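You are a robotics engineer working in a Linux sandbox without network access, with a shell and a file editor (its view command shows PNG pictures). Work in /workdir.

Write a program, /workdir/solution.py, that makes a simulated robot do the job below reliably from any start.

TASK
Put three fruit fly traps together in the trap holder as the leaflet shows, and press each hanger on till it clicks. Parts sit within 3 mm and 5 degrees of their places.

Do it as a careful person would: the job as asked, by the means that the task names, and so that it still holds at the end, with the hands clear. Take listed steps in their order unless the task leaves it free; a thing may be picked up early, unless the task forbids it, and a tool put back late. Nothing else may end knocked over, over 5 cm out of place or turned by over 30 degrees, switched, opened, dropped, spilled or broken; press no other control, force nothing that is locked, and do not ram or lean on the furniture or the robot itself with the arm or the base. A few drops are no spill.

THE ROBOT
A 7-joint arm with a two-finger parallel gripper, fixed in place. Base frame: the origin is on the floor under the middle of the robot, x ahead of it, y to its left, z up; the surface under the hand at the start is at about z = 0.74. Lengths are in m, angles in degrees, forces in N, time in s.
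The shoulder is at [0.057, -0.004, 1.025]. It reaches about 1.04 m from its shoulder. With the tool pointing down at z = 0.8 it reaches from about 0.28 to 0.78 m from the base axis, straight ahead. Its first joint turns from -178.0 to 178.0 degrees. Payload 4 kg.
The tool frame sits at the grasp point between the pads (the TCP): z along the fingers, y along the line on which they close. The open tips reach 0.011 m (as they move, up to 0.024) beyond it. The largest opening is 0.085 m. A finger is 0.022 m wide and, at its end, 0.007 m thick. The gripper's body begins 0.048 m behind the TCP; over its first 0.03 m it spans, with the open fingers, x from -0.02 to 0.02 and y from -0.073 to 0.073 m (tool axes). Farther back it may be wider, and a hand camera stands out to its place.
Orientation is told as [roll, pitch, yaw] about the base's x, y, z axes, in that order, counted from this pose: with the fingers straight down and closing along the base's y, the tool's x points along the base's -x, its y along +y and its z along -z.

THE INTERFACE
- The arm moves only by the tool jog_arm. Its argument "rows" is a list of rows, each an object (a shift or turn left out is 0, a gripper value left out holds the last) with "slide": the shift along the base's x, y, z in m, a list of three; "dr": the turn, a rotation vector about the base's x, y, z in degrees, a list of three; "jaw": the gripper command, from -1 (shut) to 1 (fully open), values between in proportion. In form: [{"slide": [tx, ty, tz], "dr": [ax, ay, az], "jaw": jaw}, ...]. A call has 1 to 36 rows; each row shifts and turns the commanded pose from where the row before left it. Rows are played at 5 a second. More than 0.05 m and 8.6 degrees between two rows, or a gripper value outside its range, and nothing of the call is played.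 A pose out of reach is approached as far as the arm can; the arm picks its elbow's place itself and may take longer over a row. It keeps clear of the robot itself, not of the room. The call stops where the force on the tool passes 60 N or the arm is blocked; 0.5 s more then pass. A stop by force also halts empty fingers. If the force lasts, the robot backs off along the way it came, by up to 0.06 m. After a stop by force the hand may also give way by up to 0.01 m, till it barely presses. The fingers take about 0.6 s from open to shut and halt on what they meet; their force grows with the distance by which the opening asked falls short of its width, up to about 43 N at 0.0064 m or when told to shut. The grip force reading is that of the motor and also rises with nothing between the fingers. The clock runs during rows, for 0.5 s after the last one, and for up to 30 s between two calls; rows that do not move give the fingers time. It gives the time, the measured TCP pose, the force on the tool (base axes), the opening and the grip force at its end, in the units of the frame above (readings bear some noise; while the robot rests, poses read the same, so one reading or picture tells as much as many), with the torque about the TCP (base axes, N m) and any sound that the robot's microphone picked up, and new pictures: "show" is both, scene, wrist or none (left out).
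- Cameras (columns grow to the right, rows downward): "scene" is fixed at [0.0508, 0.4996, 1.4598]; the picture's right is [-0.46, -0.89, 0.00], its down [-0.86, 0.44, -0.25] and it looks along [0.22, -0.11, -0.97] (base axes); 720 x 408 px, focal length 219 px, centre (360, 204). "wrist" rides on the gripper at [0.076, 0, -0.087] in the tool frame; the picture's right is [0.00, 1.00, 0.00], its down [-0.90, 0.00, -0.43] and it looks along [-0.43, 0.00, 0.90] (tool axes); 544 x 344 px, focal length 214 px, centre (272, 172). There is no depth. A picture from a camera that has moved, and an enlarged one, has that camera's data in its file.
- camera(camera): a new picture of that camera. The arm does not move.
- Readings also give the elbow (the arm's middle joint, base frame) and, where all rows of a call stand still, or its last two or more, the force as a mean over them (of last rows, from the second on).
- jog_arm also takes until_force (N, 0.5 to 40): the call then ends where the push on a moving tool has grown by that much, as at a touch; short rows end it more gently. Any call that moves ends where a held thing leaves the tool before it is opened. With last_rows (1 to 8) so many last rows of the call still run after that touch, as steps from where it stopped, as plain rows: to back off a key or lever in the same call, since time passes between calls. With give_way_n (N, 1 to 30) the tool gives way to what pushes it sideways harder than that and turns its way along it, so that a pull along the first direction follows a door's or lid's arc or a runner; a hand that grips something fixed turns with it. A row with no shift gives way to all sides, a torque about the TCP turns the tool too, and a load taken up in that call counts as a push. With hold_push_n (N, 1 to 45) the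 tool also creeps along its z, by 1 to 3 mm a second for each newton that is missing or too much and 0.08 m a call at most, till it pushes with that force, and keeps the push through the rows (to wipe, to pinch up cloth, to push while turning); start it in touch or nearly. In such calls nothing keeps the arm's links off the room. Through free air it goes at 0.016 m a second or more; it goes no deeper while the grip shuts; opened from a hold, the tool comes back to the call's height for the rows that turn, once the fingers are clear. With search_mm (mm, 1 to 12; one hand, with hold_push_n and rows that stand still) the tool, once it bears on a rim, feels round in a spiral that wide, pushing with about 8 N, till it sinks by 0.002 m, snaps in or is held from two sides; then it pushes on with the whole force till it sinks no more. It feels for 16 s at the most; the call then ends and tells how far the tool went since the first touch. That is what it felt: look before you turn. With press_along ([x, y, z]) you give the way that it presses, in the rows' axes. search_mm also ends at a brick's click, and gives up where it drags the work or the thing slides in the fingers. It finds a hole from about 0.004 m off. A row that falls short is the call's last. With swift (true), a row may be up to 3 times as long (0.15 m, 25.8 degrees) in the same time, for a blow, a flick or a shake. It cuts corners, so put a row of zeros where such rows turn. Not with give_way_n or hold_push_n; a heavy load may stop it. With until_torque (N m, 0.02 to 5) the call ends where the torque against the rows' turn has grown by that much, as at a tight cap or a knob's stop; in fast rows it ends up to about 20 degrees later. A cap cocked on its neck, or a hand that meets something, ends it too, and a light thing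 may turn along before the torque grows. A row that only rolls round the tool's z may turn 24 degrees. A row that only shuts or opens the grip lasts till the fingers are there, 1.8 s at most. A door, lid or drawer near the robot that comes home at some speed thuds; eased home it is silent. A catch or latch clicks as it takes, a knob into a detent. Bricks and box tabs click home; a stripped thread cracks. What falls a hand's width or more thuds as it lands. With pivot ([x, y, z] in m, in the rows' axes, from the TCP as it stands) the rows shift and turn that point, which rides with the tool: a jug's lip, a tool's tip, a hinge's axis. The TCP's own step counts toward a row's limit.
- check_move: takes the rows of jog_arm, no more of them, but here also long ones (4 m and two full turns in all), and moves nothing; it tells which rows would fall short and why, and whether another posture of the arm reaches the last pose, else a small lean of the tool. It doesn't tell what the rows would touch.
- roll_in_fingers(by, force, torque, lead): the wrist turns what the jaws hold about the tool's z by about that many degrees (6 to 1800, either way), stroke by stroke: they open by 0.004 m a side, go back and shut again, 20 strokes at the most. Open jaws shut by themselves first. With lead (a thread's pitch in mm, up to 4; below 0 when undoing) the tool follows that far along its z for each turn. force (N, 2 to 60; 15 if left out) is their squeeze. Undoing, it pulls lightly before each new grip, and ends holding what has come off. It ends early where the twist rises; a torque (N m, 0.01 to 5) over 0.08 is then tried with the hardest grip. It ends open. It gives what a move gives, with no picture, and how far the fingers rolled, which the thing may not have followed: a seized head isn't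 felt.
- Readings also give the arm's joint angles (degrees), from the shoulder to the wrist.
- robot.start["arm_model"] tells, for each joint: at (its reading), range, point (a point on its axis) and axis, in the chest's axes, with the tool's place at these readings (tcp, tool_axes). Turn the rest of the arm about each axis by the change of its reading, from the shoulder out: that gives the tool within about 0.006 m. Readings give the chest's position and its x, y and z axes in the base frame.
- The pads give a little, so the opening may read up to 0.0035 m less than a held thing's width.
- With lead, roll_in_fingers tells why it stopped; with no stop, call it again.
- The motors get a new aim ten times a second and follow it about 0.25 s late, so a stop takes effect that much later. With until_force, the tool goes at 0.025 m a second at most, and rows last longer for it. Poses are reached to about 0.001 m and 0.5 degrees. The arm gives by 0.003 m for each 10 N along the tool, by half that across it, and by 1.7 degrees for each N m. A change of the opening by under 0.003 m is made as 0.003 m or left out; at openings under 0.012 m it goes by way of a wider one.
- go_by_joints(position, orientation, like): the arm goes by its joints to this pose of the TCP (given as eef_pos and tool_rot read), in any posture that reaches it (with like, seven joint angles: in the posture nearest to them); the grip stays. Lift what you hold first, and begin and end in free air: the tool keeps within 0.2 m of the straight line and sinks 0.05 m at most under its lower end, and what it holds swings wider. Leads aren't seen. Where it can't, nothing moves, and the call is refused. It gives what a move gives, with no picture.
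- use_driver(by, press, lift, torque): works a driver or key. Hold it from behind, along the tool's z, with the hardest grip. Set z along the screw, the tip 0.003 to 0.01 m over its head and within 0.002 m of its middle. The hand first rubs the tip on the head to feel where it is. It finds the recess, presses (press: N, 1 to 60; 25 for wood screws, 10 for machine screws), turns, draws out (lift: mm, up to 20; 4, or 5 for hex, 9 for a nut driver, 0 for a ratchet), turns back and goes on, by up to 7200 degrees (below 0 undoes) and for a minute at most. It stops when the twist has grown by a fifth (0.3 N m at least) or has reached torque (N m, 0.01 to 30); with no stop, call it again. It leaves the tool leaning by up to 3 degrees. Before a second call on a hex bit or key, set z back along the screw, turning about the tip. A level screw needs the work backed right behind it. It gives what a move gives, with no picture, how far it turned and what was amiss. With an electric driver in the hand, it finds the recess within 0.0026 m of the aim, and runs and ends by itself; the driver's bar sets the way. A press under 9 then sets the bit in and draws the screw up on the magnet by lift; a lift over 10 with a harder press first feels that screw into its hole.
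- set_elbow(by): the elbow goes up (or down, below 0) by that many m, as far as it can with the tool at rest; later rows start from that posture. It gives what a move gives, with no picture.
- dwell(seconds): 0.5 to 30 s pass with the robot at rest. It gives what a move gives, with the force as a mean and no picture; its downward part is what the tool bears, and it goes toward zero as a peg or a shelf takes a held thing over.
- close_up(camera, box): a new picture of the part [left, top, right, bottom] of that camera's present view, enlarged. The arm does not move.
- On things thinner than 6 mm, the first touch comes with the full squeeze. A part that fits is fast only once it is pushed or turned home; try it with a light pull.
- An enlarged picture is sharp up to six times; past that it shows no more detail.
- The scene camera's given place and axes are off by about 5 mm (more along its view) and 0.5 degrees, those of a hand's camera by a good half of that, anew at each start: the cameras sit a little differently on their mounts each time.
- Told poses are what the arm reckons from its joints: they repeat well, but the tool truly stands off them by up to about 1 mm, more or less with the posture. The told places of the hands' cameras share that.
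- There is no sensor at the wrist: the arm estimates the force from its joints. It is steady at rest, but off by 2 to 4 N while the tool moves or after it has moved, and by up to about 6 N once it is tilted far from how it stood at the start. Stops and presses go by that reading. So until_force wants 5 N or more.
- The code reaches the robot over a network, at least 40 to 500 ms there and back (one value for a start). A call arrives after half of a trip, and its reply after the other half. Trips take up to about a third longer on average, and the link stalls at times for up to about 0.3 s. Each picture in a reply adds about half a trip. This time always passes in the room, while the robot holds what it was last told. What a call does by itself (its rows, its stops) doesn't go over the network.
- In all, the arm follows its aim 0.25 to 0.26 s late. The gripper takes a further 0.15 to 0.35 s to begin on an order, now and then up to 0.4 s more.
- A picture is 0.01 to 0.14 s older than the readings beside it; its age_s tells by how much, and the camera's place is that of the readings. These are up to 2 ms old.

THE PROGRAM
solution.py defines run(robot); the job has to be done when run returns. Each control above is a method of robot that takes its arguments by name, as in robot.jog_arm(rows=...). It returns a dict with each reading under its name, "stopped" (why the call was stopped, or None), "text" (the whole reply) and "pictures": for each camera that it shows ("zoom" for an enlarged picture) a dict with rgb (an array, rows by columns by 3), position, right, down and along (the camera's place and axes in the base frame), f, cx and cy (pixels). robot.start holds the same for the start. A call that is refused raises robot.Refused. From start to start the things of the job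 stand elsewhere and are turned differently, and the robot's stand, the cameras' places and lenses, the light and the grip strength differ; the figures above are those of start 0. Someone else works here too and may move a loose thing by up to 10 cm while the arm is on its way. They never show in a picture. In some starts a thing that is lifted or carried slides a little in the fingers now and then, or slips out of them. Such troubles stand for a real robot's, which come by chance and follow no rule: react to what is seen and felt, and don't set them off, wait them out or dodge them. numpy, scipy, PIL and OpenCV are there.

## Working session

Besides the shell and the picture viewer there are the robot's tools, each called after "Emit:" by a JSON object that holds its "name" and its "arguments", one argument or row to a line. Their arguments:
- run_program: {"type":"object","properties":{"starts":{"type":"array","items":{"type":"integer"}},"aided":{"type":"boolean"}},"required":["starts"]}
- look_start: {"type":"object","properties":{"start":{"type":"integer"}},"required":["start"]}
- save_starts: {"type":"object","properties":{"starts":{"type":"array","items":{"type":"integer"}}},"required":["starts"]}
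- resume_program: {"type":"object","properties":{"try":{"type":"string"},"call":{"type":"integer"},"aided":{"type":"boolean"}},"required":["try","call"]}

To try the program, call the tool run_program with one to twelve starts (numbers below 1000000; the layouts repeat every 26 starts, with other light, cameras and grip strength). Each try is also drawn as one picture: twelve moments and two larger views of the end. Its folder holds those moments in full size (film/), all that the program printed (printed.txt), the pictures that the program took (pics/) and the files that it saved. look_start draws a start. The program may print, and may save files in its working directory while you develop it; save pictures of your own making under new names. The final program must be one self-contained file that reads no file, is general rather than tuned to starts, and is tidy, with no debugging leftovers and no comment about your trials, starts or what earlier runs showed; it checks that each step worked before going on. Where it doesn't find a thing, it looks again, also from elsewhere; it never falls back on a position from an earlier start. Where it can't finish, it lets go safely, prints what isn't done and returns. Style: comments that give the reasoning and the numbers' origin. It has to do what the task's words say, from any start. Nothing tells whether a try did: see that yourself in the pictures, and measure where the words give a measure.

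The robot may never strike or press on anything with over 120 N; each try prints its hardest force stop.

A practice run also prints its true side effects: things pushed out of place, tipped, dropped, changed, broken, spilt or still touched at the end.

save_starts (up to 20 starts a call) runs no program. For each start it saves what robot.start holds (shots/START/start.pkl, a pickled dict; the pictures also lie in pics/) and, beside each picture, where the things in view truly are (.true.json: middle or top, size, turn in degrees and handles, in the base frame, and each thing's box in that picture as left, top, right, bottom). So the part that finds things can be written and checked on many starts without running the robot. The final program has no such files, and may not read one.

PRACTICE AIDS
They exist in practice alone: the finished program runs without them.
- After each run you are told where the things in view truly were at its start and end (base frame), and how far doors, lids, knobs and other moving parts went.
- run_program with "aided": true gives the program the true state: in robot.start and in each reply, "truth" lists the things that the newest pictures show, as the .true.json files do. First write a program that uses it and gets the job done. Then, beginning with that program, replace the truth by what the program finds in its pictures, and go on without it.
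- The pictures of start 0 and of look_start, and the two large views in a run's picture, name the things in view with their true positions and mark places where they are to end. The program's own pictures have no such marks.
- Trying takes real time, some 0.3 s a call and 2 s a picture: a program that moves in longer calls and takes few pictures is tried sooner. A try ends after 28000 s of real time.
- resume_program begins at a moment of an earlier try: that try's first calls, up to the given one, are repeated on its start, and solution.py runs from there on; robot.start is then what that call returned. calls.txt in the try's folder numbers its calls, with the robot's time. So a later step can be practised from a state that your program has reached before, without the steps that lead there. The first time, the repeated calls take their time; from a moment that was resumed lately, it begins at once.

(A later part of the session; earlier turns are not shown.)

```bash
cd /workdir && wc -l src/*.py dev/*.py && cat build.sh devbuild.sh && cat src/a_geom.py src/b_shapes.py
```

```text
   156 src/a_geom.py
   181 src/b_shapes.py
   169 src/c_view.py
   288 src/d_find.py
   132 src/e_arm.py
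   352 src/f_plan.py
   234 src/g_eyes.py
   419 src/h_job.py
    47 dev/cal1.py
    36 dev/cal2.py
    38 dev/cal3.py
     9 dev/draw.py
    15 dev/hand.py
   139 dev/hook.py
    65 dev/kin.py
    26 dev/lib.py
    91 dev/meas.py
    17 dev/t1.py
    15 dev/t2.py
    28 dev/t3.py
    19 dev/t4.py
    36 dev/t5.py
    36 dev/t6.py
    27 dev/t7.py
    27 dev/t_collect.py
    11 dev/t_grip.py
     8 dev/t_mast.py
    15 dev/t_press.py
    11 dev/t_push.py
     7 dev/t_watch.py
    17 dev/u1.py
    11 dev/u10.py
    11 dev/u11.py
    16 dev/u2.py
     8 dev/u3.py
    22 dev/u4.py
    12 dev/u5.py
    29 dev/u6.py
    15 dev/u7.py
    19 dev/u8.py
    15 dev/u9.py
  2829 total
#!/bin/bash
# usage: build.sh [tail file]   concatenates the sources into solution.py
cd /workdir; cat src/[a-y]_*.py ${1:-} > solution.py; python3 -c "import ast;ast.parse(open('solution.py').read())"
#!/bin/bash
# usage: devbuild.sh p_drop p_hard p_skew
cd /workdir; sed "s/DEV_SETTINGS/${1:-0}, ${2:-0}, ${3:-0}/" dev/hook.py > /tmp/hook.py; ./build.sh /tmp/hook.py
"""Put three fruit fly traps together in the trap holder.

The leaflet's order is: the three bowls into the rings, then onto each bowl's
stem a lure cage (open side up), a lure plug, a dome and last a hanger, whose
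eye lies along the holder and which is pressed on till it clicks.

Everything is found with the wrist camera, by fitting the outlines of the
parts to the edges in its pictures.  Lengths are in m and angles in degrees
unless a name or comment says otherwise.
"""
import collections
import contextlib
import functools
import itertools
import math
import re
from dataclasses import dataclass, replace

import cv2
import numpy as np
from scipy.optimize import least_squares
from scipy.spatial import ConvexHull, cKDTree
from scipy.spatial.transform import Rotation

MM = 1e-3
UP = np.array([0.0, 0.0, 1.0])
FLAT = np.eye(3)[:2]            # the two level directions
TABLE = 0.74                    # height of the table top, from the task


class Failure(Exception):
    """A step that could not be done."""


class Mishap(Exception):
    """Something went otherwise than planned; after a fresh look the step can be tried anew."""


# ---------------------------------------------------------------- geometry

def unit(v):
    return v / np.maximum(np.linalg.norm(v, axis=-1, keepdims=True), 1e-12)


@functools.lru_cache(maxsize=512)
def turn(axis, angle):
    """Rotation matrix about 'x', 'y' or 'z'."""
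    i, j = {'x': (1, 2), 'y': (2, 0), 'z': (0, 1)}[axis]
    matrix, cos, sin = np.eye(3), math.cos(math.radians(angle)), math.sin(math.radians(angle))
    matrix[i, i], matrix[i, j], matrix[j, i], matrix[j, j] = cos, -sin, sin, cos
    return matrix


def rotvec(vector):
    """Rotation matrix of a rotation vector in radians."""
    return Rotation.from_rotvec(vector).as_matrix()


def wrap(angle, period=360.0):
    return (angle + period / 2) % period - period / 2


def arccos(value):
    return math.degrees(math.acos(max(-1.0, min(1.0, value))))


def bearing(v):
    return math.degrees(math.atan2(v[1], v[0]))


def level(angle):
    """Level unit vector with this bearing."""
    return turn('z', angle)[:, 0]


def apart(a, b):
    """Distance of two points seen from above."""
    return math.hypot(a[0] - b[0], a[1] - b[1])


def at_height(point, z):
    return np.array([point[0], point[1], z])


def lattice(directions, reach, step):
    """Shifts of up to reach along each of the directions."""
    ticks = np.arange(-int(reach / step), int(reach / step) + 1) * step
    return np.array(list(itertools.product(ticks, repeat=len(directions)))) @ np.array(directions)


@dataclass(frozen=True)
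class Frame:
    """A rigid placement: an origin, and axes as the columns of a matrix."""
    origin: np.ndarray
    axes: np.ndarray

    def out(self, points):
        return np.asarray(points) @ self.axes.T + self.origin

    def into(self, points):
        return (np.asarray(points) - self.origin) @ self.axes

    def __matmul__(self, other):
        return Frame(self.out(other.origin), self.axes @ other.axes)

    def inverse(self):
        return Frame(-self.origin @ self.axes, self.axes.T)

    def shifted(self, by):
        return Frame(self.origin + by, self.axes)

    def turned(self, rotation, pivot):
        return Frame(pivot + rotation @ (self.origin - pivot), rotation @ self.axes)

    @property
    def axis(self):
        return self.axes[:, 2]

    @property
    def tilt(self):
        return arccos(self.axes[2, 2])


ORIGIN = Frame(np.zeros(3), np.eye(3))


@dataclass(frozen=True)
class Pose:
    """A pose of the hand.

    heading: bearing of the camera's side of the hand (the tool's x);
    lean:    the fingers point toward the heading by this much;
    roll:    the fingers point to the left of the heading by this much.
    """
    tcp: np.ndarray
    heading: float
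    lean: float = 0.0
    roll: float = 0.0

    def frame(self):
        axes = turn('z', self.heading) @ turn('x', self.roll) @ turn('y', -self.lean)
        return Frame(self.tcp, axes * [1, -1, -1])

    @staticmethod
    def of(frame):
        x, y, z = frame.axes.T.tolist()
        return Pose(frame.origin, bearing(y) + 90, bearing([-z[2], x[2]]), arccos(y[2]) - 90)

    def shifted(self, by):
        return Pose(self.tcp + by, self.heading, self.lean, self.roll)

    def backed(self, by):
        """The pose drawn back along the fingers."""
        return self.shifted(-by * self.frame.axis)


# ---------------------------------------------------------------- the parts

class Shape:
    """A turned part.  Its own frame has the origin in the middle of its foot, z up.

    profile: (radius, height) corners in mm, round the section, outside first;
    hidden:  corners that show no edge worth fitting;
    bulk:    (radius, from, to) cylinders in mm that enclose it, for clearances;
    band:    (width, from, to) in mm of the straight stretch by which it is gripped;
    tilts:   the tilts of its axis at which it can rest on a table;
    clear:   its far edges show through it.
    """
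    GRID = 5000                 # cells a metre of the section's bitmap

    def __init__(self, name, profile, bulk, band=(0, 0, 0), tilts=(), hidden=(), clear=False):
        self.name, self.hidden, self.clear = name, hidden, clear
        self.width, *self.band = np.array(band) * MM
        self.profile = np.array(profile, float) * MM
        self.bulk = np.array(bulk, float) * MM
        self.radius, self.height = self.bulk[:, 0].max(), self.bulk[:, 2].max()
        radii, lows, highs = self.bulk.T
        self.middle = np.average((lows + highs) / 2, weights=radii ** 2 * (highs - lows)) * UP
        # For each way to rest, the tilt and the height of the foot's middle above the table.
        self.rests = [(tilt, (self.profile @ level(tilt - 90)[:2]).max()) for tilt in tilts]
        size = (self.profile.max(axis=0) * self.GRID).astype(int) + 4
        section = np.zeros(size[::-1], np.uint8)
        corners = np.round((self.profile * self.GRID + [0, 1]) * 16).astype(np.int32)
        cv2.fillPoly(section, [corners], 1, shift=4)
        self.section = cv2.erode(section, np.ones((3, 3), np.uint8)) > 0

    def surface(self):
        """Points on it, so close together that no finger fits between them."""
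        rings = [point for a, b in zip(self.profile, self.profile[1:])
                 for point in np.linspace(a, b, int(np.linalg.norm(b - a) / (11 * MM)) + 1, endpoint=False)]
        return np.concatenate([self.circle(r, z, 8 * MM)[0] for r, z in rings + [self.profile[-1]] if r > 0])

    @staticmethod
    def circle(radius, height, spacing):
        a = np.linspace(0, 2 * np.pi, max(12, int(2 * np.pi * radius / spacing)), endpoint=False)
        cos, sin = np.cos(a), np.sin(a)
        return np.c_[radius * cos, radius * sin, height + 0 * a], np.c_[-sin, cos, 0 * a]

    def contours(self, eye, spacing):
        """(points, tangents) of the corner circles and of the walls' outlines."""
        lines = [self.circle(r, z, spacing) for i, (r, z) in enumerate(self.profile)
                 if r > 0 and i not in self.hidden]
        for (r0, z0), (r1, z1) in zip(self.profile, self.profile[1:]):
            if r0 == 0 or z1 - z0 < 3 * MM:
                continue
            grazing = (r0 + (eye[2] - z0) * (r1 - r0) / (z1 - z0)) / max(np.hypot(*eye[:2]), 1e-6)
            if abs(grazing) >= 1:
                continue
            count = int((z1 - z0) / spacing) + 1
            for side in (-1, 1):
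                outward = level(bearing(eye) + side * np.degrees(np.arccos(grazing)))
                run = outward * (r1 - r0) + UP * (z1 - z0)
                points = outward * r0 + UP * z0 + (np.arange(count)[:, None] + 0.5) / count * run
                lines.append((points, np.tile(unit(run), (count, 1))))
        return lines

    def edges(self, eye, spacing=1.5 * MM):
        """Points and tangents of the edges that can be seen from eye (own frame)."""
        points, tangents = (np.concatenate(column) for column in zip(*self.contours(eye, spacing)))
        if self.clear:
            return points, tangents
        steps = np.r_[np.arange(0.8, 10, 0.7), np.arange(10, 2.2 * self.radius / MM, 1.5)] * MM
        rays = points[:, None] + steps[None, :, None] * unit(eye - points)[:, None]
        rows = np.clip(np.round(rays[..., 2] * self.GRID + 1).astype(int), 0, self.section.shape[0] - 1)
        columns = np.minimum(np.round(np.hypot(rays[..., 0], rays[..., 1]) * self.GRID).astype(int),
                             self.section.shape[1] - 1)
        seen = ~self.section[rows, columns].any(axis=1)
        return points[seen], tangents[seen]

    def convex_pieces(self):
        """Point sets whose convex hulls together make up the part's silhouette."""
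        top = int(np.argmax(self.profile[:, 1]))
        rings = [self.circle(r, z, 5 * MM)[0] for r, z in self.profile[:top + 1]]
        return [np.r_[a, b] for a, b in zip(rings, rings[1:])]

    def distance(self, points):
        """Distance of points (own frame) from the enclosing cylinders."""
        across, along = np.hypot(points[..., 0], points[..., 1]), points[..., 2]
        return np.min([np.hypot(np.maximum(across - r, 0), np.maximum(np.maximum(low - along, along - high), 0))
                       for r, low, high in self.bulk], axis=0)


class HangerShape(Shape):
    """The hanger's cap with its eye, a wire ring in the part's xz plane."""
    EYE_HEIGHT, EYE_RADIUS, WIRE = 26 * MM, 7 * MM, 2.2 * MM

    def surface(self):
        """With the eye turned any way."""
        eye = [self.circle(r * MM, z * MM, 8 * MM)[0] for r, z in ((9, 26), (6, 33), (2, 35))]
        return np.concatenate([super().surface] + eye)

    def wire(self, spacing):
        ring, along = self.circle(self.EYE_RADIUS, 0, spacing)
        return ring[:, [0, 2, 1]] + self.EYE_HEIGHT * UP, along[:, [0, 2, 1]]

    def contours(self, eye, spacing):
        middle, along = self.wire(spacing)
        across = unit(np.cross(along, eye - middle))
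        points = np.r_[middle + self.WIRE * across, middle - self.WIRE * across]
        # Seen nearly edge on, one half of the ring hides the other's outline.
        sight = unit(eye - points)
        gaps = np.linalg.norm(np.cross(self.wire(0.5 * MM)[0][None] - points[:, None], sight[:, None]), axis=2)
        free = gaps.min(axis=1) > 0.9 * self.WIRE
        return super().contours(eye, spacing) + [(points[free], np.r_[along, along][free])]

    def convex_pieces(self):
        middle, _ = self.wire(3 * MM)
        ball = unit(np.array([v for v in itertools.product((-1, 0, 1), repeat=3) if any(v)])) * self.WIRE
        return super().convex_pieces() + [np.r_[a + ball, b + ball] for a, b in zip(middle, np.roll(middle, 1, 0))]


# Profiles measured in enlarged wrist pictures, to about 0.3 mm.
BOWL = Shape('bowl', [(0, 0), (29.3, 0), (30, 11), (39, 36), (45.5, 36), (45.5, 48), (43.7, 48), (41.7, 46),
                      (41.7, 39), (36.5, 39), (27, 4), (15, 4), (9, 46), (5, 46), (5, 127), (3.5, 129), (0, 129)],
             bulk=[(33, 0, 20), (45.5, 20, 48), (5, 48, 129)], band=(10, 95, 127), tilts=(0, 66.5),
             hidden=(2, 3, 6))
CAGE = Shape('cage', [(5.7, 0), (21, 0), (21, 23), (19, 23), (17.7, 21.7), (17.7, 4), (5.7, 4)],
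             bulk=[(21, 0, 23)], band=(42, 0, 23), tilts=(0, 90, 180))
PLUG = Shape('plug', [(6.1, 0), (15, 0), (16.5, 1.5), (16.5, 30.5), (15, 32), (7.8, 32), (6.1, 30.5)],
             bulk=[(16.5, 0, 32)], band=(33, 1, 31), tilts=(0, 90))
DOME = Shape('dome', [(41, 0), (41, 42.5), (33, 54), (12.5, 61.5), (12.5, 79), (5.8, 79)],
             bulk=[(41, 0, 46), (35, 46, 54), (25, 54, 61), (12.5, 61, 79)], band=(25, 62, 79),
             tilts=(0, 90, 127), hidden=(2,), clear=True)
HANGER = HangerShape('hanger', [(5.5, 0), (11.5, 0), (11.5, 16), (9.2, 18), (0, 18), (0, 12), (5.5, 12)],
                     bulk=[(11.5, 0, 18), (9, 18, 35)], band=(23, 0, 16), tilts=(0, 90))
# A ring of the holder, with heights above the table; only its flat top is fitted.
RING = Shape('ring', [(39, 21), (39, 23), (33.9, 23)], bulk=[(39, 0, 23)], hidden=(0,), clear=True)
# The top 30 mm of a bowl's stem, in the bowl's frame.
STEM = Shape('stem', [(5, 99), (5, 127), (3.5, 129), (0, 129), (0, 99)], bulk=[(5, 99, 129)], hidden=(0,))
RING_PITCH = 0.125
BOARD = np.array([0.175, 0.048, 0.012])     # half length, half width, thickness
# The leaflet is an A3 sheet on a stand, leaning back.
LEAFLET_HALF_WIDTH, LEAFLET_HEIGHT, LEAFLET_LEAN = 0.21, 0.265, 25.0

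ORDER = (BOWL, CAGE, PLUG, DOME, HANGER)    # the leaflet's steps 2 to 6
# Height of each part's foot above the bowl's foot in the finished trap: the cage
# sits on the cone, the plug on the cage's floor, the dome on the bowl's ledge
# and the hanger on the dome's neck.
SEAT = {BOWL: 0.0, CAGE: 46 * MM, PLUG: 50 * MM, DOME: 39 * MM, HANGER: 118 * MM}
# The stem's top meets the palm, or the cage's rim the tips, unless these two are gripped by their
# top 8 mm only.  So they are gripped deeper and left to slide down the stem by this much at most.
SLIDE = {CAGE: 5 * MM, PLUG: 5 * MM}
# A hanger is stood up from this high, so that the corners of the slanting pads can cover most of its short cap.
STAND_GAP = {HANGER: 4 * MM}


# ---------------------------------------------------------------- the hand

FULL_OPENING = 0.085
BOXES_IN_VIEW = 11              # the fingers' boxes and the palm come before the camera


def tip_reach(opening):
    """How far the tips stand beyond the TCP: they swing on 57 mm links (11 mm open, 24 mm shut)."""
    return np.sqrt(0.0572 ** 2 - (opening / 2 - 0.0055) ** 2) - 0.0326


@functools.lru_cache(maxsize=64)
def hand_boxes(opening):
    """The hand as (low, high) boxes in the tool frame, from its data and a side view."""
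    tip, pad = tip_reach(opening), opening / 2
    finger = [((-0.011, pad, tip - 0.008), (0.011, pad + 0.008, tip)),
              ((-0.011, pad, tip - 0.038), (0.011, pad + 0.014, tip - 0.008)),
              ((-0.016, pad, tip - 0.046), (0.016, pad + 0.018, tip - 0.038)),
              ((-0.020, max(pad - 0.005, 0.004), tip - 0.070), (0.020, pad + 0.036, tip - 0.046)),
              ((-0.020, 0.0, -0.105), (0.020, 0.071, tip - 0.070))]
    mirrored = [((a[0], -b[1], a[2]), (b[0], -a[1], b[2])) for a, b in finger]
    body = [((-0.020, -0.030, -0.105), (0.020, 0.030, -0.048)),     # palm
            ((-0.038, -0.038, -0.20), (0.038, 0.038, -0.105)),      # the gripper's motor
            ((-0.050, -0.050, -0.36), (0.050, 0.050, -0.20)),       # wrist
            ((0.062, -0.014, -0.120), (0.097, 0.014, -0.086)),      # camera
            ((-0.055, -0.018, -0.124), (-0.03, 0.018, -0.086)),     # block opposite the camera
            ((0.03, -0.048, -0.172), (0.078, 0.048, -0.138))]       # sensor bar behind the camera
    return np.array(finger + mirrored + body)
```

```bash
cd /workdir && cat src/c_view.py
```

```text
# ---------------------------------------------------------------- pictures

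# The wrist camera on the tool, as told; its true mount is calibrated at each start.
CAMERA = Frame(np.array([0.0763, 0.0, -0.0867]), turn('y', -25.5) @ turn('z', 90))
WRIST_SIZE = np.array([544, 344])


class View:
    """A picture with its camera.  For the wrist camera, opening says where the fingers are."""

    def __init__(self, picture, opening=None, mount=None):
        self.rgb = np.asarray(picture['rgb'], np.uint8)
        self.size = np.array(self.rgb.shape[1::-1])
        self.f = picture['f']
        self.centre = np.array([picture['cx'], picture['cy']]) - 0.5    # pixel centres are whole numbers
        u, _, vt = np.linalg.svd(np.array([picture['right'], picture['down'], picture['along']]).T)
        self.told = Frame(np.array(picture['position'], float), u @ vt)
        self.tool = self.told @ CAMERA.inverse()
        self.opening = opening
        self.remount(np.zeros(6) if mount is None else mount)
        # On a logarithmic scale an edge is as strong in shade as in light.
        self.log = cv2.GaussianBlur(np.log(self.rgb.astype(np.float32) + 12), (0, 0), 0.8)
        self._tensors = {}

    def remount(self, mount):
        """mount: the camera's true shift (m) and turn (rad) in its own axes."""
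        self.camera = self.told @ Frame(mount[:3], rotvec(mount[3:]))

    def project(self, points):
        local = self.camera.into(points)
        return self.centre + self.f * local[..., :2] / np.maximum(local[..., 2:], 1e-3)

    def on_level(self, pixel, z):
        """Where a pixel's ray meets the height z."""
        ray = self.camera.axes @ np.r_[(np.asarray(pixel) - self.centre) / self.f, 1]
        return self.camera.origin + ray * (z - self.camera.origin[2]) / min(ray[2], -1e-3)

    def scale(self, point):
        """Pixels a metre at this point."""
        return self.f / max(self.camera.into(point)[2], 0.02)

    def shows(self, points):
        """Which points lie in the picture and not behind the hand."""
        pixels = self.project(points)
        seen = ((pixels > 2) & (pixels < self.size - 3)).all(axis=-1) & (self.camera.into(points)[..., 2] > 0.02)
        if self.opening is not None:
            eye = self.tool.into(self.camera.origin)
            rays = self.tool.into(points) - eye
            rays[np.abs(rays) < 1e-9] = 1e-9
            for low, high in hand_boxes(self.opening)[:BOXES_IN_VIEW]:
                a, b = (low - 0.5 * MM - eye) / rays, (high + 0.5 * MM - eye) / rays
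                enter, leave = np.minimum(a, b).max(axis=-1), np.maximum(a, b).min(axis=-1)
                seen &= ~((enter < leave) & (enter < 1) & (leave > 0))
        return seen

    def hand_mask(self):
        mask = np.zeros(self.size[::-1], np.uint8)
        if self.opening is not None:
            for low, high in hand_boxes(self.opening)[:BOXES_IN_VIEW]:
                self.paint(mask, self.tool.out(list(itertools.product(*zip(low - MM, high + MM)))))
        return mask > 0

    def paint(self, mask, points):
        """Fills the outline of a convex body."""
        pixels = np.clip(self.project(points), -5000, 5000)
        cv2.fillConvexPoly(mask, cv2.convexHull(np.round(pixels * 16).astype(np.int32)), 1, shift=4)

    def silhouette(self, shape, frame):
        mask = np.zeros(self.size[::-1], np.uint8)
        for piece in shape.convex_pieces():
            self.paint(mask, frame.out(piece))
        return mask > 0

    @staticmethod
    def sample(image, pixels):
        """Reads an image at an array of pixels with two leading dimensions."""
        return cv2.remap(image, pixels.astype(np.float32), None, cv2.INTER_LINEAR,
                         borderMode=cv2.BORDER_REPLICATE)

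    def tensor(self, blur):
        """The colour gradient's (xx, xy, yy) products, spread over blur pixels."""
        blur = max(0.5, round(blur * 2) / 2)
        if blur not in self._tensors:
            gx, gy = (cv2.Sobel(self.log, cv2.CV_32F, *d, ksize=1) for d in ((1, 0), (0, 1)))
            products = np.dstack([(gx * gx).sum(2), (gx * gy).sum(2), (gy * gy).sum(2)])
            self._tensors[blur] = cv2.GaussianBlur(products, (0, 0), blur) * max(1.0, blur)
        return self._tensors[blur]

    def edges_of(self, shape, frame, spacing=1.5 * MM):
        """The edges of a part that this picture shows: points (own frame), normals (picture)."""
        points, tangents = shape.edges(frame.into(self.camera.origin), spacing)
        seen = self.shows(frame.out(points))
        points, tangents = points[seen], tangents[seen]
        along = unit(self.project(frame.out(points + 0.1 * MM * tangents)) - self.project(frame.out(points)))
        return points, along[:, ::-1] * [1, -1]

    def match(self, pixels, normals, reach):
        """The offset along each normal of the nearest clear edge, and its strength (0 for none)."""
        steps = np.arange(-reach - 1, reach + 1.01, 0.5)
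        lines = pixels[:, None] + steps[None, :, None] * normals[:, None]
        sideways = (normals[:, ::-1] * [1, -1])[:, None]
        values = sum(self.sample(self.log, lines + k * sideways) for k in (-1.5, 0, 1.5)) / 3
        slope = np.linalg.norm(values[:, 2:] - values[:, :-2], axis=2)
        before, here, after, steps = slope[:, :-2], slope[:, 1:-1], slope[:, 2:], steps[2:-2]
        peak = (here > before) & (here >= after) & (here > 0.02)        # grain stays under 0.02
        merit = peak * here / (here + 0.05) * np.exp(-2 * (steps / reach) ** 2)
        best = np.arange(len(pixels)), merit.argmax(axis=1)
        a, b, c = before[best], here[best], after[best]
        offset = steps[best[1]] + 0.25 * (a - c) / np.minimum(a - 2 * b + c, -1e-6)
        return np.where(peak[best], offset, 0), peak[best] * b / (b + 0.03)


def scan(view, shape, frame, shifts, tolerance):
    """How well a part's edges lie on the picture's edges (0 to 1), for each shift of the part."""
    points, normals = view.edges_of(shape, frame, max(2 * MM, shape.radius / 10, 3 * tolerance))
    if len(points) < 20:
        return np.zeros(len(shifts))
    pixels = view.project(frame.out(points)[None] + shifts[:, None])
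    xx, xy, yy = np.moveaxis(view.sample(view.tensor(tolerance * view.scale(frame.origin)), pixels), 2, 0)
    nx, ny = normals.T
    across = np.maximum(xx * nx * nx + 2 * xy * nx * ny + yy * ny * ny, 0)
    excess = np.maximum(np.sqrt(across) - np.sqrt(np.maximum(xx + yy - across, 0)), 0)
    return (excess / (excess + 0.06)).mean(axis=1)


def search(views, shape, frames, shifts, step):
    """Each frame at the best of the shifts (step apart), the best frames first."""
    scores = np.array([sum(scan(view, shape, frame, shifts, 0.5 * step) for view in views) for frame in frames])
    return [frames[i].shifted(shifts[scores[i].argmax()]) for i in np.argsort(-scores.max(axis=1))]


def refine(views, shape, frame, basis, freedom, reaches=(2.5, 1.8, 1.2, 1.0, 0.8, 0.8)):
    """Fits a part to the edges; returns its frame and the share of its edges that were found.

    freedom: how far it may shift along (mm) and turn about (degrees) the columns of basis;
    reaches: how far off an edge may be in each round, in mm.
    """
    sigma = np.r_[np.array(freedom[:3]) * MM, np.radians(freedom[3:])]
    pivot = frame.out(shape.middle)

    def moved(x):
        return frame.turned(rotvec(basis @ (x * sigma)[3:]), pivot).shifted(basis @ (x * sigma)[:3])

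    def observe(view, x, reach):
        """For each edge point: offset, strength, pixels a mm, and how the offset changes with x."""
        points, normals = view.edges_of(shape, moved(x))
        if not len(points):
            return np.zeros((0, 9))
        pixels, scale = view.project(moved(x).out(points)), view.scale(pivot) * MM
        slopes = [((view.project(moved(x + 0.01 * e).out(points)) - pixels) * normals).sum(1) * 100 for e in np.eye(6)]
        return np.column_stack([*view.match(pixels, normals, max(1.5, reach * scale)), [scale] * len(points), *slopes])

    x, found = np.zeros(6), 0.0
    for reach in reaches:
        table = np.concatenate([observe(view, x, reach) for view in views])
        if len(table) < 20:
            return frame, 0.0
        (offset, strength, scale), slopes = table[:, :3].T, table[:, 3:]
        spread = np.maximum(0.5, 0.3 * reach * scale)
        change = np.zeros(6)
        for _ in range(4):
            # Neighbouring points share their errors, so ten count as one against the prior.
            weight = 0.1 * strength / (spread ** 2 + (offset - slopes @ change) ** 2)
            change = np.linalg.solve(slopes.T @ (weight[:, None] * slopes) + np.eye(6),
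                                     slopes.T @ (weight * offset) - x)
        x = x + change
        found = float(np.mean((strength > 0) & (np.abs(offset - slopes @ change) < np.maximum(0.7, 0.4 * scale))))
    return moved(x), found
```

```bash
cd /workdir && cat src/d_find.py
```

```text
# ---------------------------------------------------------------- finding things

def ring_frames(holder):
    return [holder @ Frame(np.array([k * RING_PITCH, 0, 0]), np.eye(3)) for k in (-1, 0, 1)]


def find_holder(view):
    """The holder's frame (x along it, y away from the robot) in a wide picture, or None.

    In a plan view it is three dark rings in a row, each round a warm-coloured middle.
    """
    cell = 0.003
    grid = np.stack(np.meshgrid(np.arange(-0.9, 0.9, cell), np.arange(-0.9, 0.9, cell), TABLE + 0.02), -1)[:, :, 0]
    plan = view.sample(np.log(view.rgb.astype(np.float32) + 12), view.project(grid))
    red, warmth = plan[..., 0], plan[..., 0] - plan[..., 2]
    ticks = np.arange(-14, 15) * cell
    radius, angle = np.hypot(*np.meshgrid(ticks, ticks)), np.arctan2(*np.meshgrid(ticks, ticks))

    def mean(image, region):
        return cv2.filter2D(image, -1, (region / region.sum()).astype(np.float32))

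    band, sector = np.abs(radius - 0.0355) < 0.003, np.floor(angle / (np.pi / 4)) % 8
    lightest = np.max([mean(red, band & (sector == k)) for k in range(8)], axis=0)
    ring = np.minimum(mean(red, radius < 0.02) - lightest, 2 * mean(warmth, radius < 0.02))
    ring = cv2.dilate(ring * view.shows(grid), np.ones((3, 3), np.uint8))
    best, holder = 0.15, None       # the wood is about twice as light as the rings: 0.7
    for heading in range(0, 180, 2):
        dx, dy = np.round(level(heading)[:2] * RING_PITCH / cell).astype(int)
        row = np.minimum(ring, np.minimum(np.roll(ring, (dy, dx), (0, 1)), np.roll(ring, (-dy, -dx), (0, 1))))
        if row.max() > best:
            best, middle = row.max(), at_height(grid.reshape(-1, 3)[row.argmax()], TABLE)
            holder = Frame(middle, turn('z', heading if level(heading + 90) @ middle > 0 else heading + 180))
    return holder


def calibrate(views, holder):
    """The camera's mount and the holder's frame from views of the rings at several headings.

    A mount error turns with the hand and the holder does not, which tells the two
    apart.  Returns the mount, the holder and the share of the rings' edges found.
    """
    tops = [RING.circle(r, z, 3 * MM) for r, z in RING.profile[1:]]
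    points = np.concatenate([ring.out(p) for ring in ring_frames(ORIGIN) for p, _ in tops])
    tangents = np.concatenate([t for _ in range(3) for _, t in tops])
    # The told mount is good to about 3 mm and 0.3 degrees; the holder is free.
    sigma = np.r_[[3 * MM] * 3, [np.radians(0.3)] * 3, 0.05, 0.05, 0.2]

    def placed(x):
        for view in views:
            view.remount((x * sigma)[:6])
        dx, dy, angle = (x * sigma)[6:]
        return Frame(holder.origin + [dx, dy, 0], rotvec(angle * UP) @ holder.axes)

    def misfit(x, matches):
        world = placed(x).out(points)
        return np.concatenate([x] + [((view.project(world[keep]) - target) * normals).sum(1)
                                     for view, (keep, target, normals) in zip(views, matches)])

    # First each ring is found in each view by itself, then all edges are fitted together.
    own = [[refine([view], RING, search([view], RING, [ring], lattice(FLAT, 0.02, MM), MM)[0], np.eye(3),
                   (5, 5, 2, 0, 0, 0))[0] for ring in ring_frames(holder)] for view in views]
    world = [np.concatenate([ring.out(p) for ring in rings for p, _ in tops]) for rings in own]
    x, found = np.zeros(9), 0.0
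    for softness in (4.0, 1.0, 0.5):
        matches, shares = [], []
        for view, spots in zip(views, world):
            pixels = view.project(spots)
            normals = unit(view.project(spots + 0.1 * MM * tangents @ holder.axes.T) - pixels)[:, ::-1] * [1, -1]
            offset, strength = view.match(pixels, normals, 2)
            seen = view.shows(spots)
            keep = seen & (strength > 0)
            matches.append((keep, (pixels + offset[:, None] * normals)[keep], normals[keep]))
            shares.append(np.sum(keep & (np.abs(offset) < 0.8)) / max(seen.sum(), 1))
        x = least_squares(misfit, x, args=(matches,), loss='cauchy', f_scale=softness).x
        world, found = [placed(x).out(points)] * len(views), float(np.mean(shares))
    return (x * sigma)[:6], placed(x), found


def plan_grid(holder, z, cell):
    """Points at the height z over the work area: 0.7 m to either side of the holder."""
    u, v = np.meshgrid(np.arange(-0.7, 0.7, cell), np.arange(-0.4, 0.4, cell))
    return holder.out(np.dstack([u, v, 0 * u + z - TABLE]))


def plan_view(views, images, grid):
    """The mean of the views' images on a grid of points, and where any view shows it."""
    total, weight = 0.0, 0.0
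    for view, image in zip(views, images):
        seen = view.shows(grid) * np.abs(unit(grid - view.camera.origin)[..., 2]) ** 4
        total, weight = total + seen * view.sample(image, view.project(grid)), weight + seen
    return (total / np.maximum(weight, 1e-6)).astype(np.float32), weight > 0


def table_tint(views, holder):
    """The table's colour (logarithmic), against which all colours are judged."""
    grid = plan_grid(holder, TABLE, 0.01)
    local = holder.into(grid)
    near = (np.abs(local[..., 0]) < 0.4) & (np.abs(local[..., 1] + 0.03) < 0.18)
    colours = np.concatenate([view.sample(view.log, view.project(grid))[near & view.shows(grid)] for view in views])
    return np.median(colours - colours.mean(axis=1, keepdims=True), axis=0)


def ramp(value, low, high):
    return np.clip((value - low) / (high - low), 0, 1).astype(np.float32)


def find_table(views, tint, holder):
    """The table top's outline as lines (nx, ny, c): nx x + ny y + c is negative inside."""
    grid = plan_grid(holder, TABLE, 0.005)
    local = holder.into(grid)
    near = (np.abs(local[..., 0]) < 0.4) & (np.abs(local[..., 1] + 0.03) < 0.18)
    images = []
    for view in views:
        r, g, b = np.moveaxis(cv2.GaussianBlur(view.log, (0, 0), 1.5) - tint, 2, 0)
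        sample = view.sample(g.astype(np.float32), view.project(grid))[near & view.shows(grid)]
        usual = np.median(sample if len(sample) > 50 else g)
        # Floor and wall are warmer by 0.15 or more; the robot's stand is far darker.
        images.append((1 - ramp(np.abs(r - b), 0.05, 0.11)) * ramp(g - usual, -0.8, -0.5))
    alike, _ = plan_view(views, images, grid)
    top = cv2.morphologyEx((alike > 0.6).astype(np.uint8), cv2.MORPH_OPEN, np.ones((7, 7), np.uint8))
    _, labels = cv2.connectedComponents(top)
    counts = np.bincount(labels[near & (labels > 0)], minlength=2)
    pieces = np.isin(labels, np.flatnonzero(counts > 200))
    if not pieces.any():
        raise Failure('the table top was not recognised')
    return ConvexHull(grid[pieces][:, :2]).equations


def inside(outline, points):
    """How far points lie inside an outline."""
    return -(np.asarray(points)[..., :2] @ outline[:, :2].T + outline[:, 2]).max(axis=-1)


def evidence(view, shape, tint):
    """For each pixel, how much it looks like this kind of part (0 to 1).

    The limits lie midway between the parts' colours and the holder's wood.
    """
    r, g, b = np.moveaxis(view.log - tint, 2, 0)
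    colours = {BOWL: ramp(np.minimum(r, g) - b, 0.6, 1.0),
               CAGE: ramp(g - np.maximum(r, b), 0.1, 0.3),
               PLUG: ramp(r - np.maximum(g, b), 0.45, 0.7)}
    if shape in colours:
        return colours[shape]
    # The hanger is darker, and the dome lighter, than the 12 cm of table round it.
    light = np.maximum(np.maximum(r, g), b).astype(np.float32)
    middle = view.on_level(view.size / 2, TABLE)
    shrink = max(1.0, 0.12 * view.scale(middle) / 31)
    small = cv2.resize(light, None, fx=1 / shrink, fy=1 / shrink, interpolation=cv2.INTER_AREA)
    ground = cv2.medianBlur(np.clip(small * 40, 0, 255).astype(np.uint8), 31).astype(np.float32) / 40
    contrast = light - cv2.resize(ground, tuple(view.size.tolist()))
    plain = (1 - np.max(list(colours.values()), axis=0)) * (1 - ramp(r - b, 0.35, 0.55))
    return plain * (ramp(-contrast, 0.15, 0.45) if shape is HANGER else ramp(contrast, 0.0, 0.15))


def peaks(image, grid, spacing, least, most):
    """The strongest places of a plan view, at least spacing apart."""
    image, places = image.copy(), []
    while len(places) < most and image.max() > least:
        place = grid.reshape(-1, 3)[image.argmax()]
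        image[np.linalg.norm(grid - place, axis=2) < spacing] = -1
        places.append(place)
    return places


def likely_places(views, colours, shape, holder, allowed):
    """Where the pictures show a patch of the part's colour and size, strongest first."""
    cell = 0.003
    grid = plan_grid(holder, TABLE + min(shape.height / 2, 0.035), cell)
    image = plan_view(views, colours, grid)[0] * allowed(grid)
    size = shape.radius / cell
    patch = cv2.GaussianBlur(image, (0, 0), 0.6 * size) - cv2.GaussianBlur(image, (0, 0), 1.5 * size)
    return peaks(patch, grid, 1.7 * shape.radius, 0.03 if shape is DOME else 0.08, 10)


def spins(shape, step):
    """The turns about its own axis in which a part looks different."""
    return range(0, 180, step) if shape is HANGER else (0,)


def resting_frame(shape, place, rest, heading, spin=0):
    """The frame of a part that rests in this way with its middle over place."""
    tilt, height = rest
    axes = turn('z', heading) @ turn('y', tilt) @ turn('z', spin)
    return Frame(at_height(place - axes @ shape.middle, TABLE + height), axes)


def agreement(view, shape, frame, colour):
    """How well the part's silhouette covers its colour in the picture (0 to 1)."""
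    within, free = view.silhouette(shape, frame), ~view.hand_mask()
    width = 2 * max(1, int(0.2 * shape.radius * view.scale(frame.origin))) + 1
    around = (cv2.dilate(within.astype(np.uint8), np.ones((width, width), np.uint8)) > 0) & ~within
    if (within & free).sum() < 20 or (around & free).sum() < 10:
        return 0.0
    return float(max(0.0, colour[within & free].mean() - 0.7 * colour[around & free].mean()))


def judge(views, colours, shape, frame, found):
    """The frame with the quality of its fit (0 to 1), from edges found, their sharpness and the colour."""
    edges = found * np.mean([scan(view, shape, frame, np.zeros((1, 3)), 0.3 * MM) for view in views])
    if shape.clear:     # it has no colour, but mutes what is behind it: a bowl's chroma falls from 1.1 to 0.15
        chroma = np.concatenate([np.ptp(view.log[view.silhouette(shape, frame)], axis=1) for view in views] + [[1]])
        return frame, float(np.sqrt(edges) * (1 - ramp(chroma, 0.3, 0.6).mean()))
    match = np.mean([agreement(view, shape, frame, colour) for view, colour in zip(views, colours)])
    return frame, float(np.cbrt(edges * match))


def best_of(fits):
    return max(fits, key=lambda fit: fit[1])


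def settle(view, colour, shape, frame):
    """Fits a part that rests on the table from a frame close to its own; returns the frame and the quality."""
    spin = 25 if shape is HANGER else 0
    if abs(wrap(frame.tilt, 180)) < 5:
        basis, freedom = np.eye(3), (5, 5, 0.4, 0, 0, spin)
    else:
        ahead = level(bearing(frame.axis))
        basis = np.c_[ahead, np.cross(UP, ahead), UP]
        freedom = 5, 5, 0.4, spin, 0 if abs(frame.tilt - 90) < 5 else 1.5, 12
    return judge([view], [colour], shape, *refine([view], shape, frame, basis, freedom))


def recognise(view, colour, shape, place, rest):
    """The best frame of a part that rests near place in this way, and the quality of the fit."""
    step = max(1.5 * MM, shape.radius / 16)
    shifts = lattice(FLAT, max(0.01, 0.4 * shape.radius), step)
    if rest[0] % 180 == 0:
        frames = [resting_frame(shape, place, rest, 0, spin) for spin in spins(shape, 15)]
        return settle(view, colour, shape, search([view], shape, frames, shifts, step)[0])
    fits = []
    # A lying part looks much alike end for end, so each quarter of the headings gets its own fit.
    for headings in np.arange(0, 360, 5 if shape is BOWL else 15).reshape(4, -1):
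        frames = [resting_frame(shape, place, rest, heading, spin)
                  for heading in headings for spin in spins(shape, 45)]
        fits.append(settle(view, colour, shape, search([view], shape, frames, shifts, step)[0]))
    # Seen end on, its heading and distance show only in fine detail, so the best fit is searched round.
    frame = best_of(fits)[0]
    frames = [frame.turned(turn('z', angle), frame.out(shape.middle)) for angle in np.arange(-12, 12.1, 1.5)]
    fits.append(settle(view, colour, shape, search([view], shape, frames, lattice(FLAT, 3 * step, step / 3), MM)[0]))
    return best_of(fits)


def locate(views, colours, shape, place):
    """Fits of a part that lies anyhow within 5 cm of place and 13 cm of the table, from several views."""
    step = shape.radius / 7
    across, up = np.arange(-0.05, 0.05, step), np.arange(0.5 * shape.radius, 0.13, step)
    middles = np.stack(np.meshgrid(across, across, up), -1).reshape(-1, len(up), 3) + at_height(place, TABLE)
    merit = np.zeros(middles.shape[:2])
    if not shape.clear:     # its middle is where all views show its colour
        merit = sum(view.sample(cv2.GaussianBlur(colour, (0, 0), 0.5 * shape.radius * view.scale(place)),
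                                view.project(middles)) for view, colour in zip(views, colours))
    middles = middles.reshape(-1, 3)[np.argsort(-merit.ravel())[:None if shape.clear else 1000]]
    centre = middles.mean(axis=0)
    turns = [turn('z', heading) @ turn('y', tilt) @ turn('z', spin) for tilt in range(0, 181, 15)
             for heading in np.linspace(0, 360, int(23 * math.sin(math.radians(tilt))) + 1, endpoint=False)
             for spin in spins(shape, 60)]
    frames = search(views, shape, [Frame(centre - axes @ shape.middle, axes) for axes in turns], middles - centre, step)
    fits = []
    for frame in frames[:10]:
        near = [frame.turned(rotvec(np.radians(tip)), frame.out(shape.middle)) for tip in lattice(frame.axes.T[:2], 10, 5)]
        frame = search(views, shape, near, lattice(np.eye(3), step, step / 2), step / 2)[0]
        freedom = 3, 3, 3, 8, 8, 30 if shape is HANGER else 0
        fits.append(judge(views, colours, shape, *refine(views, shape, frame, frame.axes, freedom)))
    return fits


def find_leaflet(views, tint, holder):
    """The frame of the leaflet's front foot (y to its back): where warm paper begins behind the holder."""
    cell = 0.005
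    grid = plan_grid(holder, TABLE + 0.015, cell)
    paper, _ = plan_view(views, [ramp((view.log - tint) @ [1, 0, -1], 0.06, 0.16) for view in views], grid)
    behind = holder.into(grid)[..., 1] > BOARD[1] + 0.03
    u, v = np.meshgrid(np.arange(-55, 56) * cell, np.arange(-20, 21) * cell)
    best, leaflet = 0.4, None
    for angle in range(-14, 15):
        along, back, _ = np.moveaxis(np.dstack([u, v, 0 * u]) @ turn('z', angle), 2, 0)
        face = (np.abs(along) < LEAFLET_HALF_WIDTH) & (back > 0.005) & (back < 0.035)
        front = (np.abs(along) < LEAFLET_HALF_WIDTH) & (back < 0) & (back > -0.025)
        ends = (np.abs(np.abs(along) - LEAFLET_HALF_WIDTH - 0.025) < 0.015) & (np.abs(back - 0.015) < 0.015)
        kernel = face / face.sum() - 0.7 * front / front.sum() - 0.3 * ends / ends.sum()
        score = cv2.filter2D(paper, -1, kernel.astype(np.float32)) * behind
        if score.max() > best:
            best = score.max()
            leaflet = Frame(at_height(grid.reshape(-1, 3)[score.argmax()], TABLE), turn('z', angle) @ holder.axes)
    return leaflet
```

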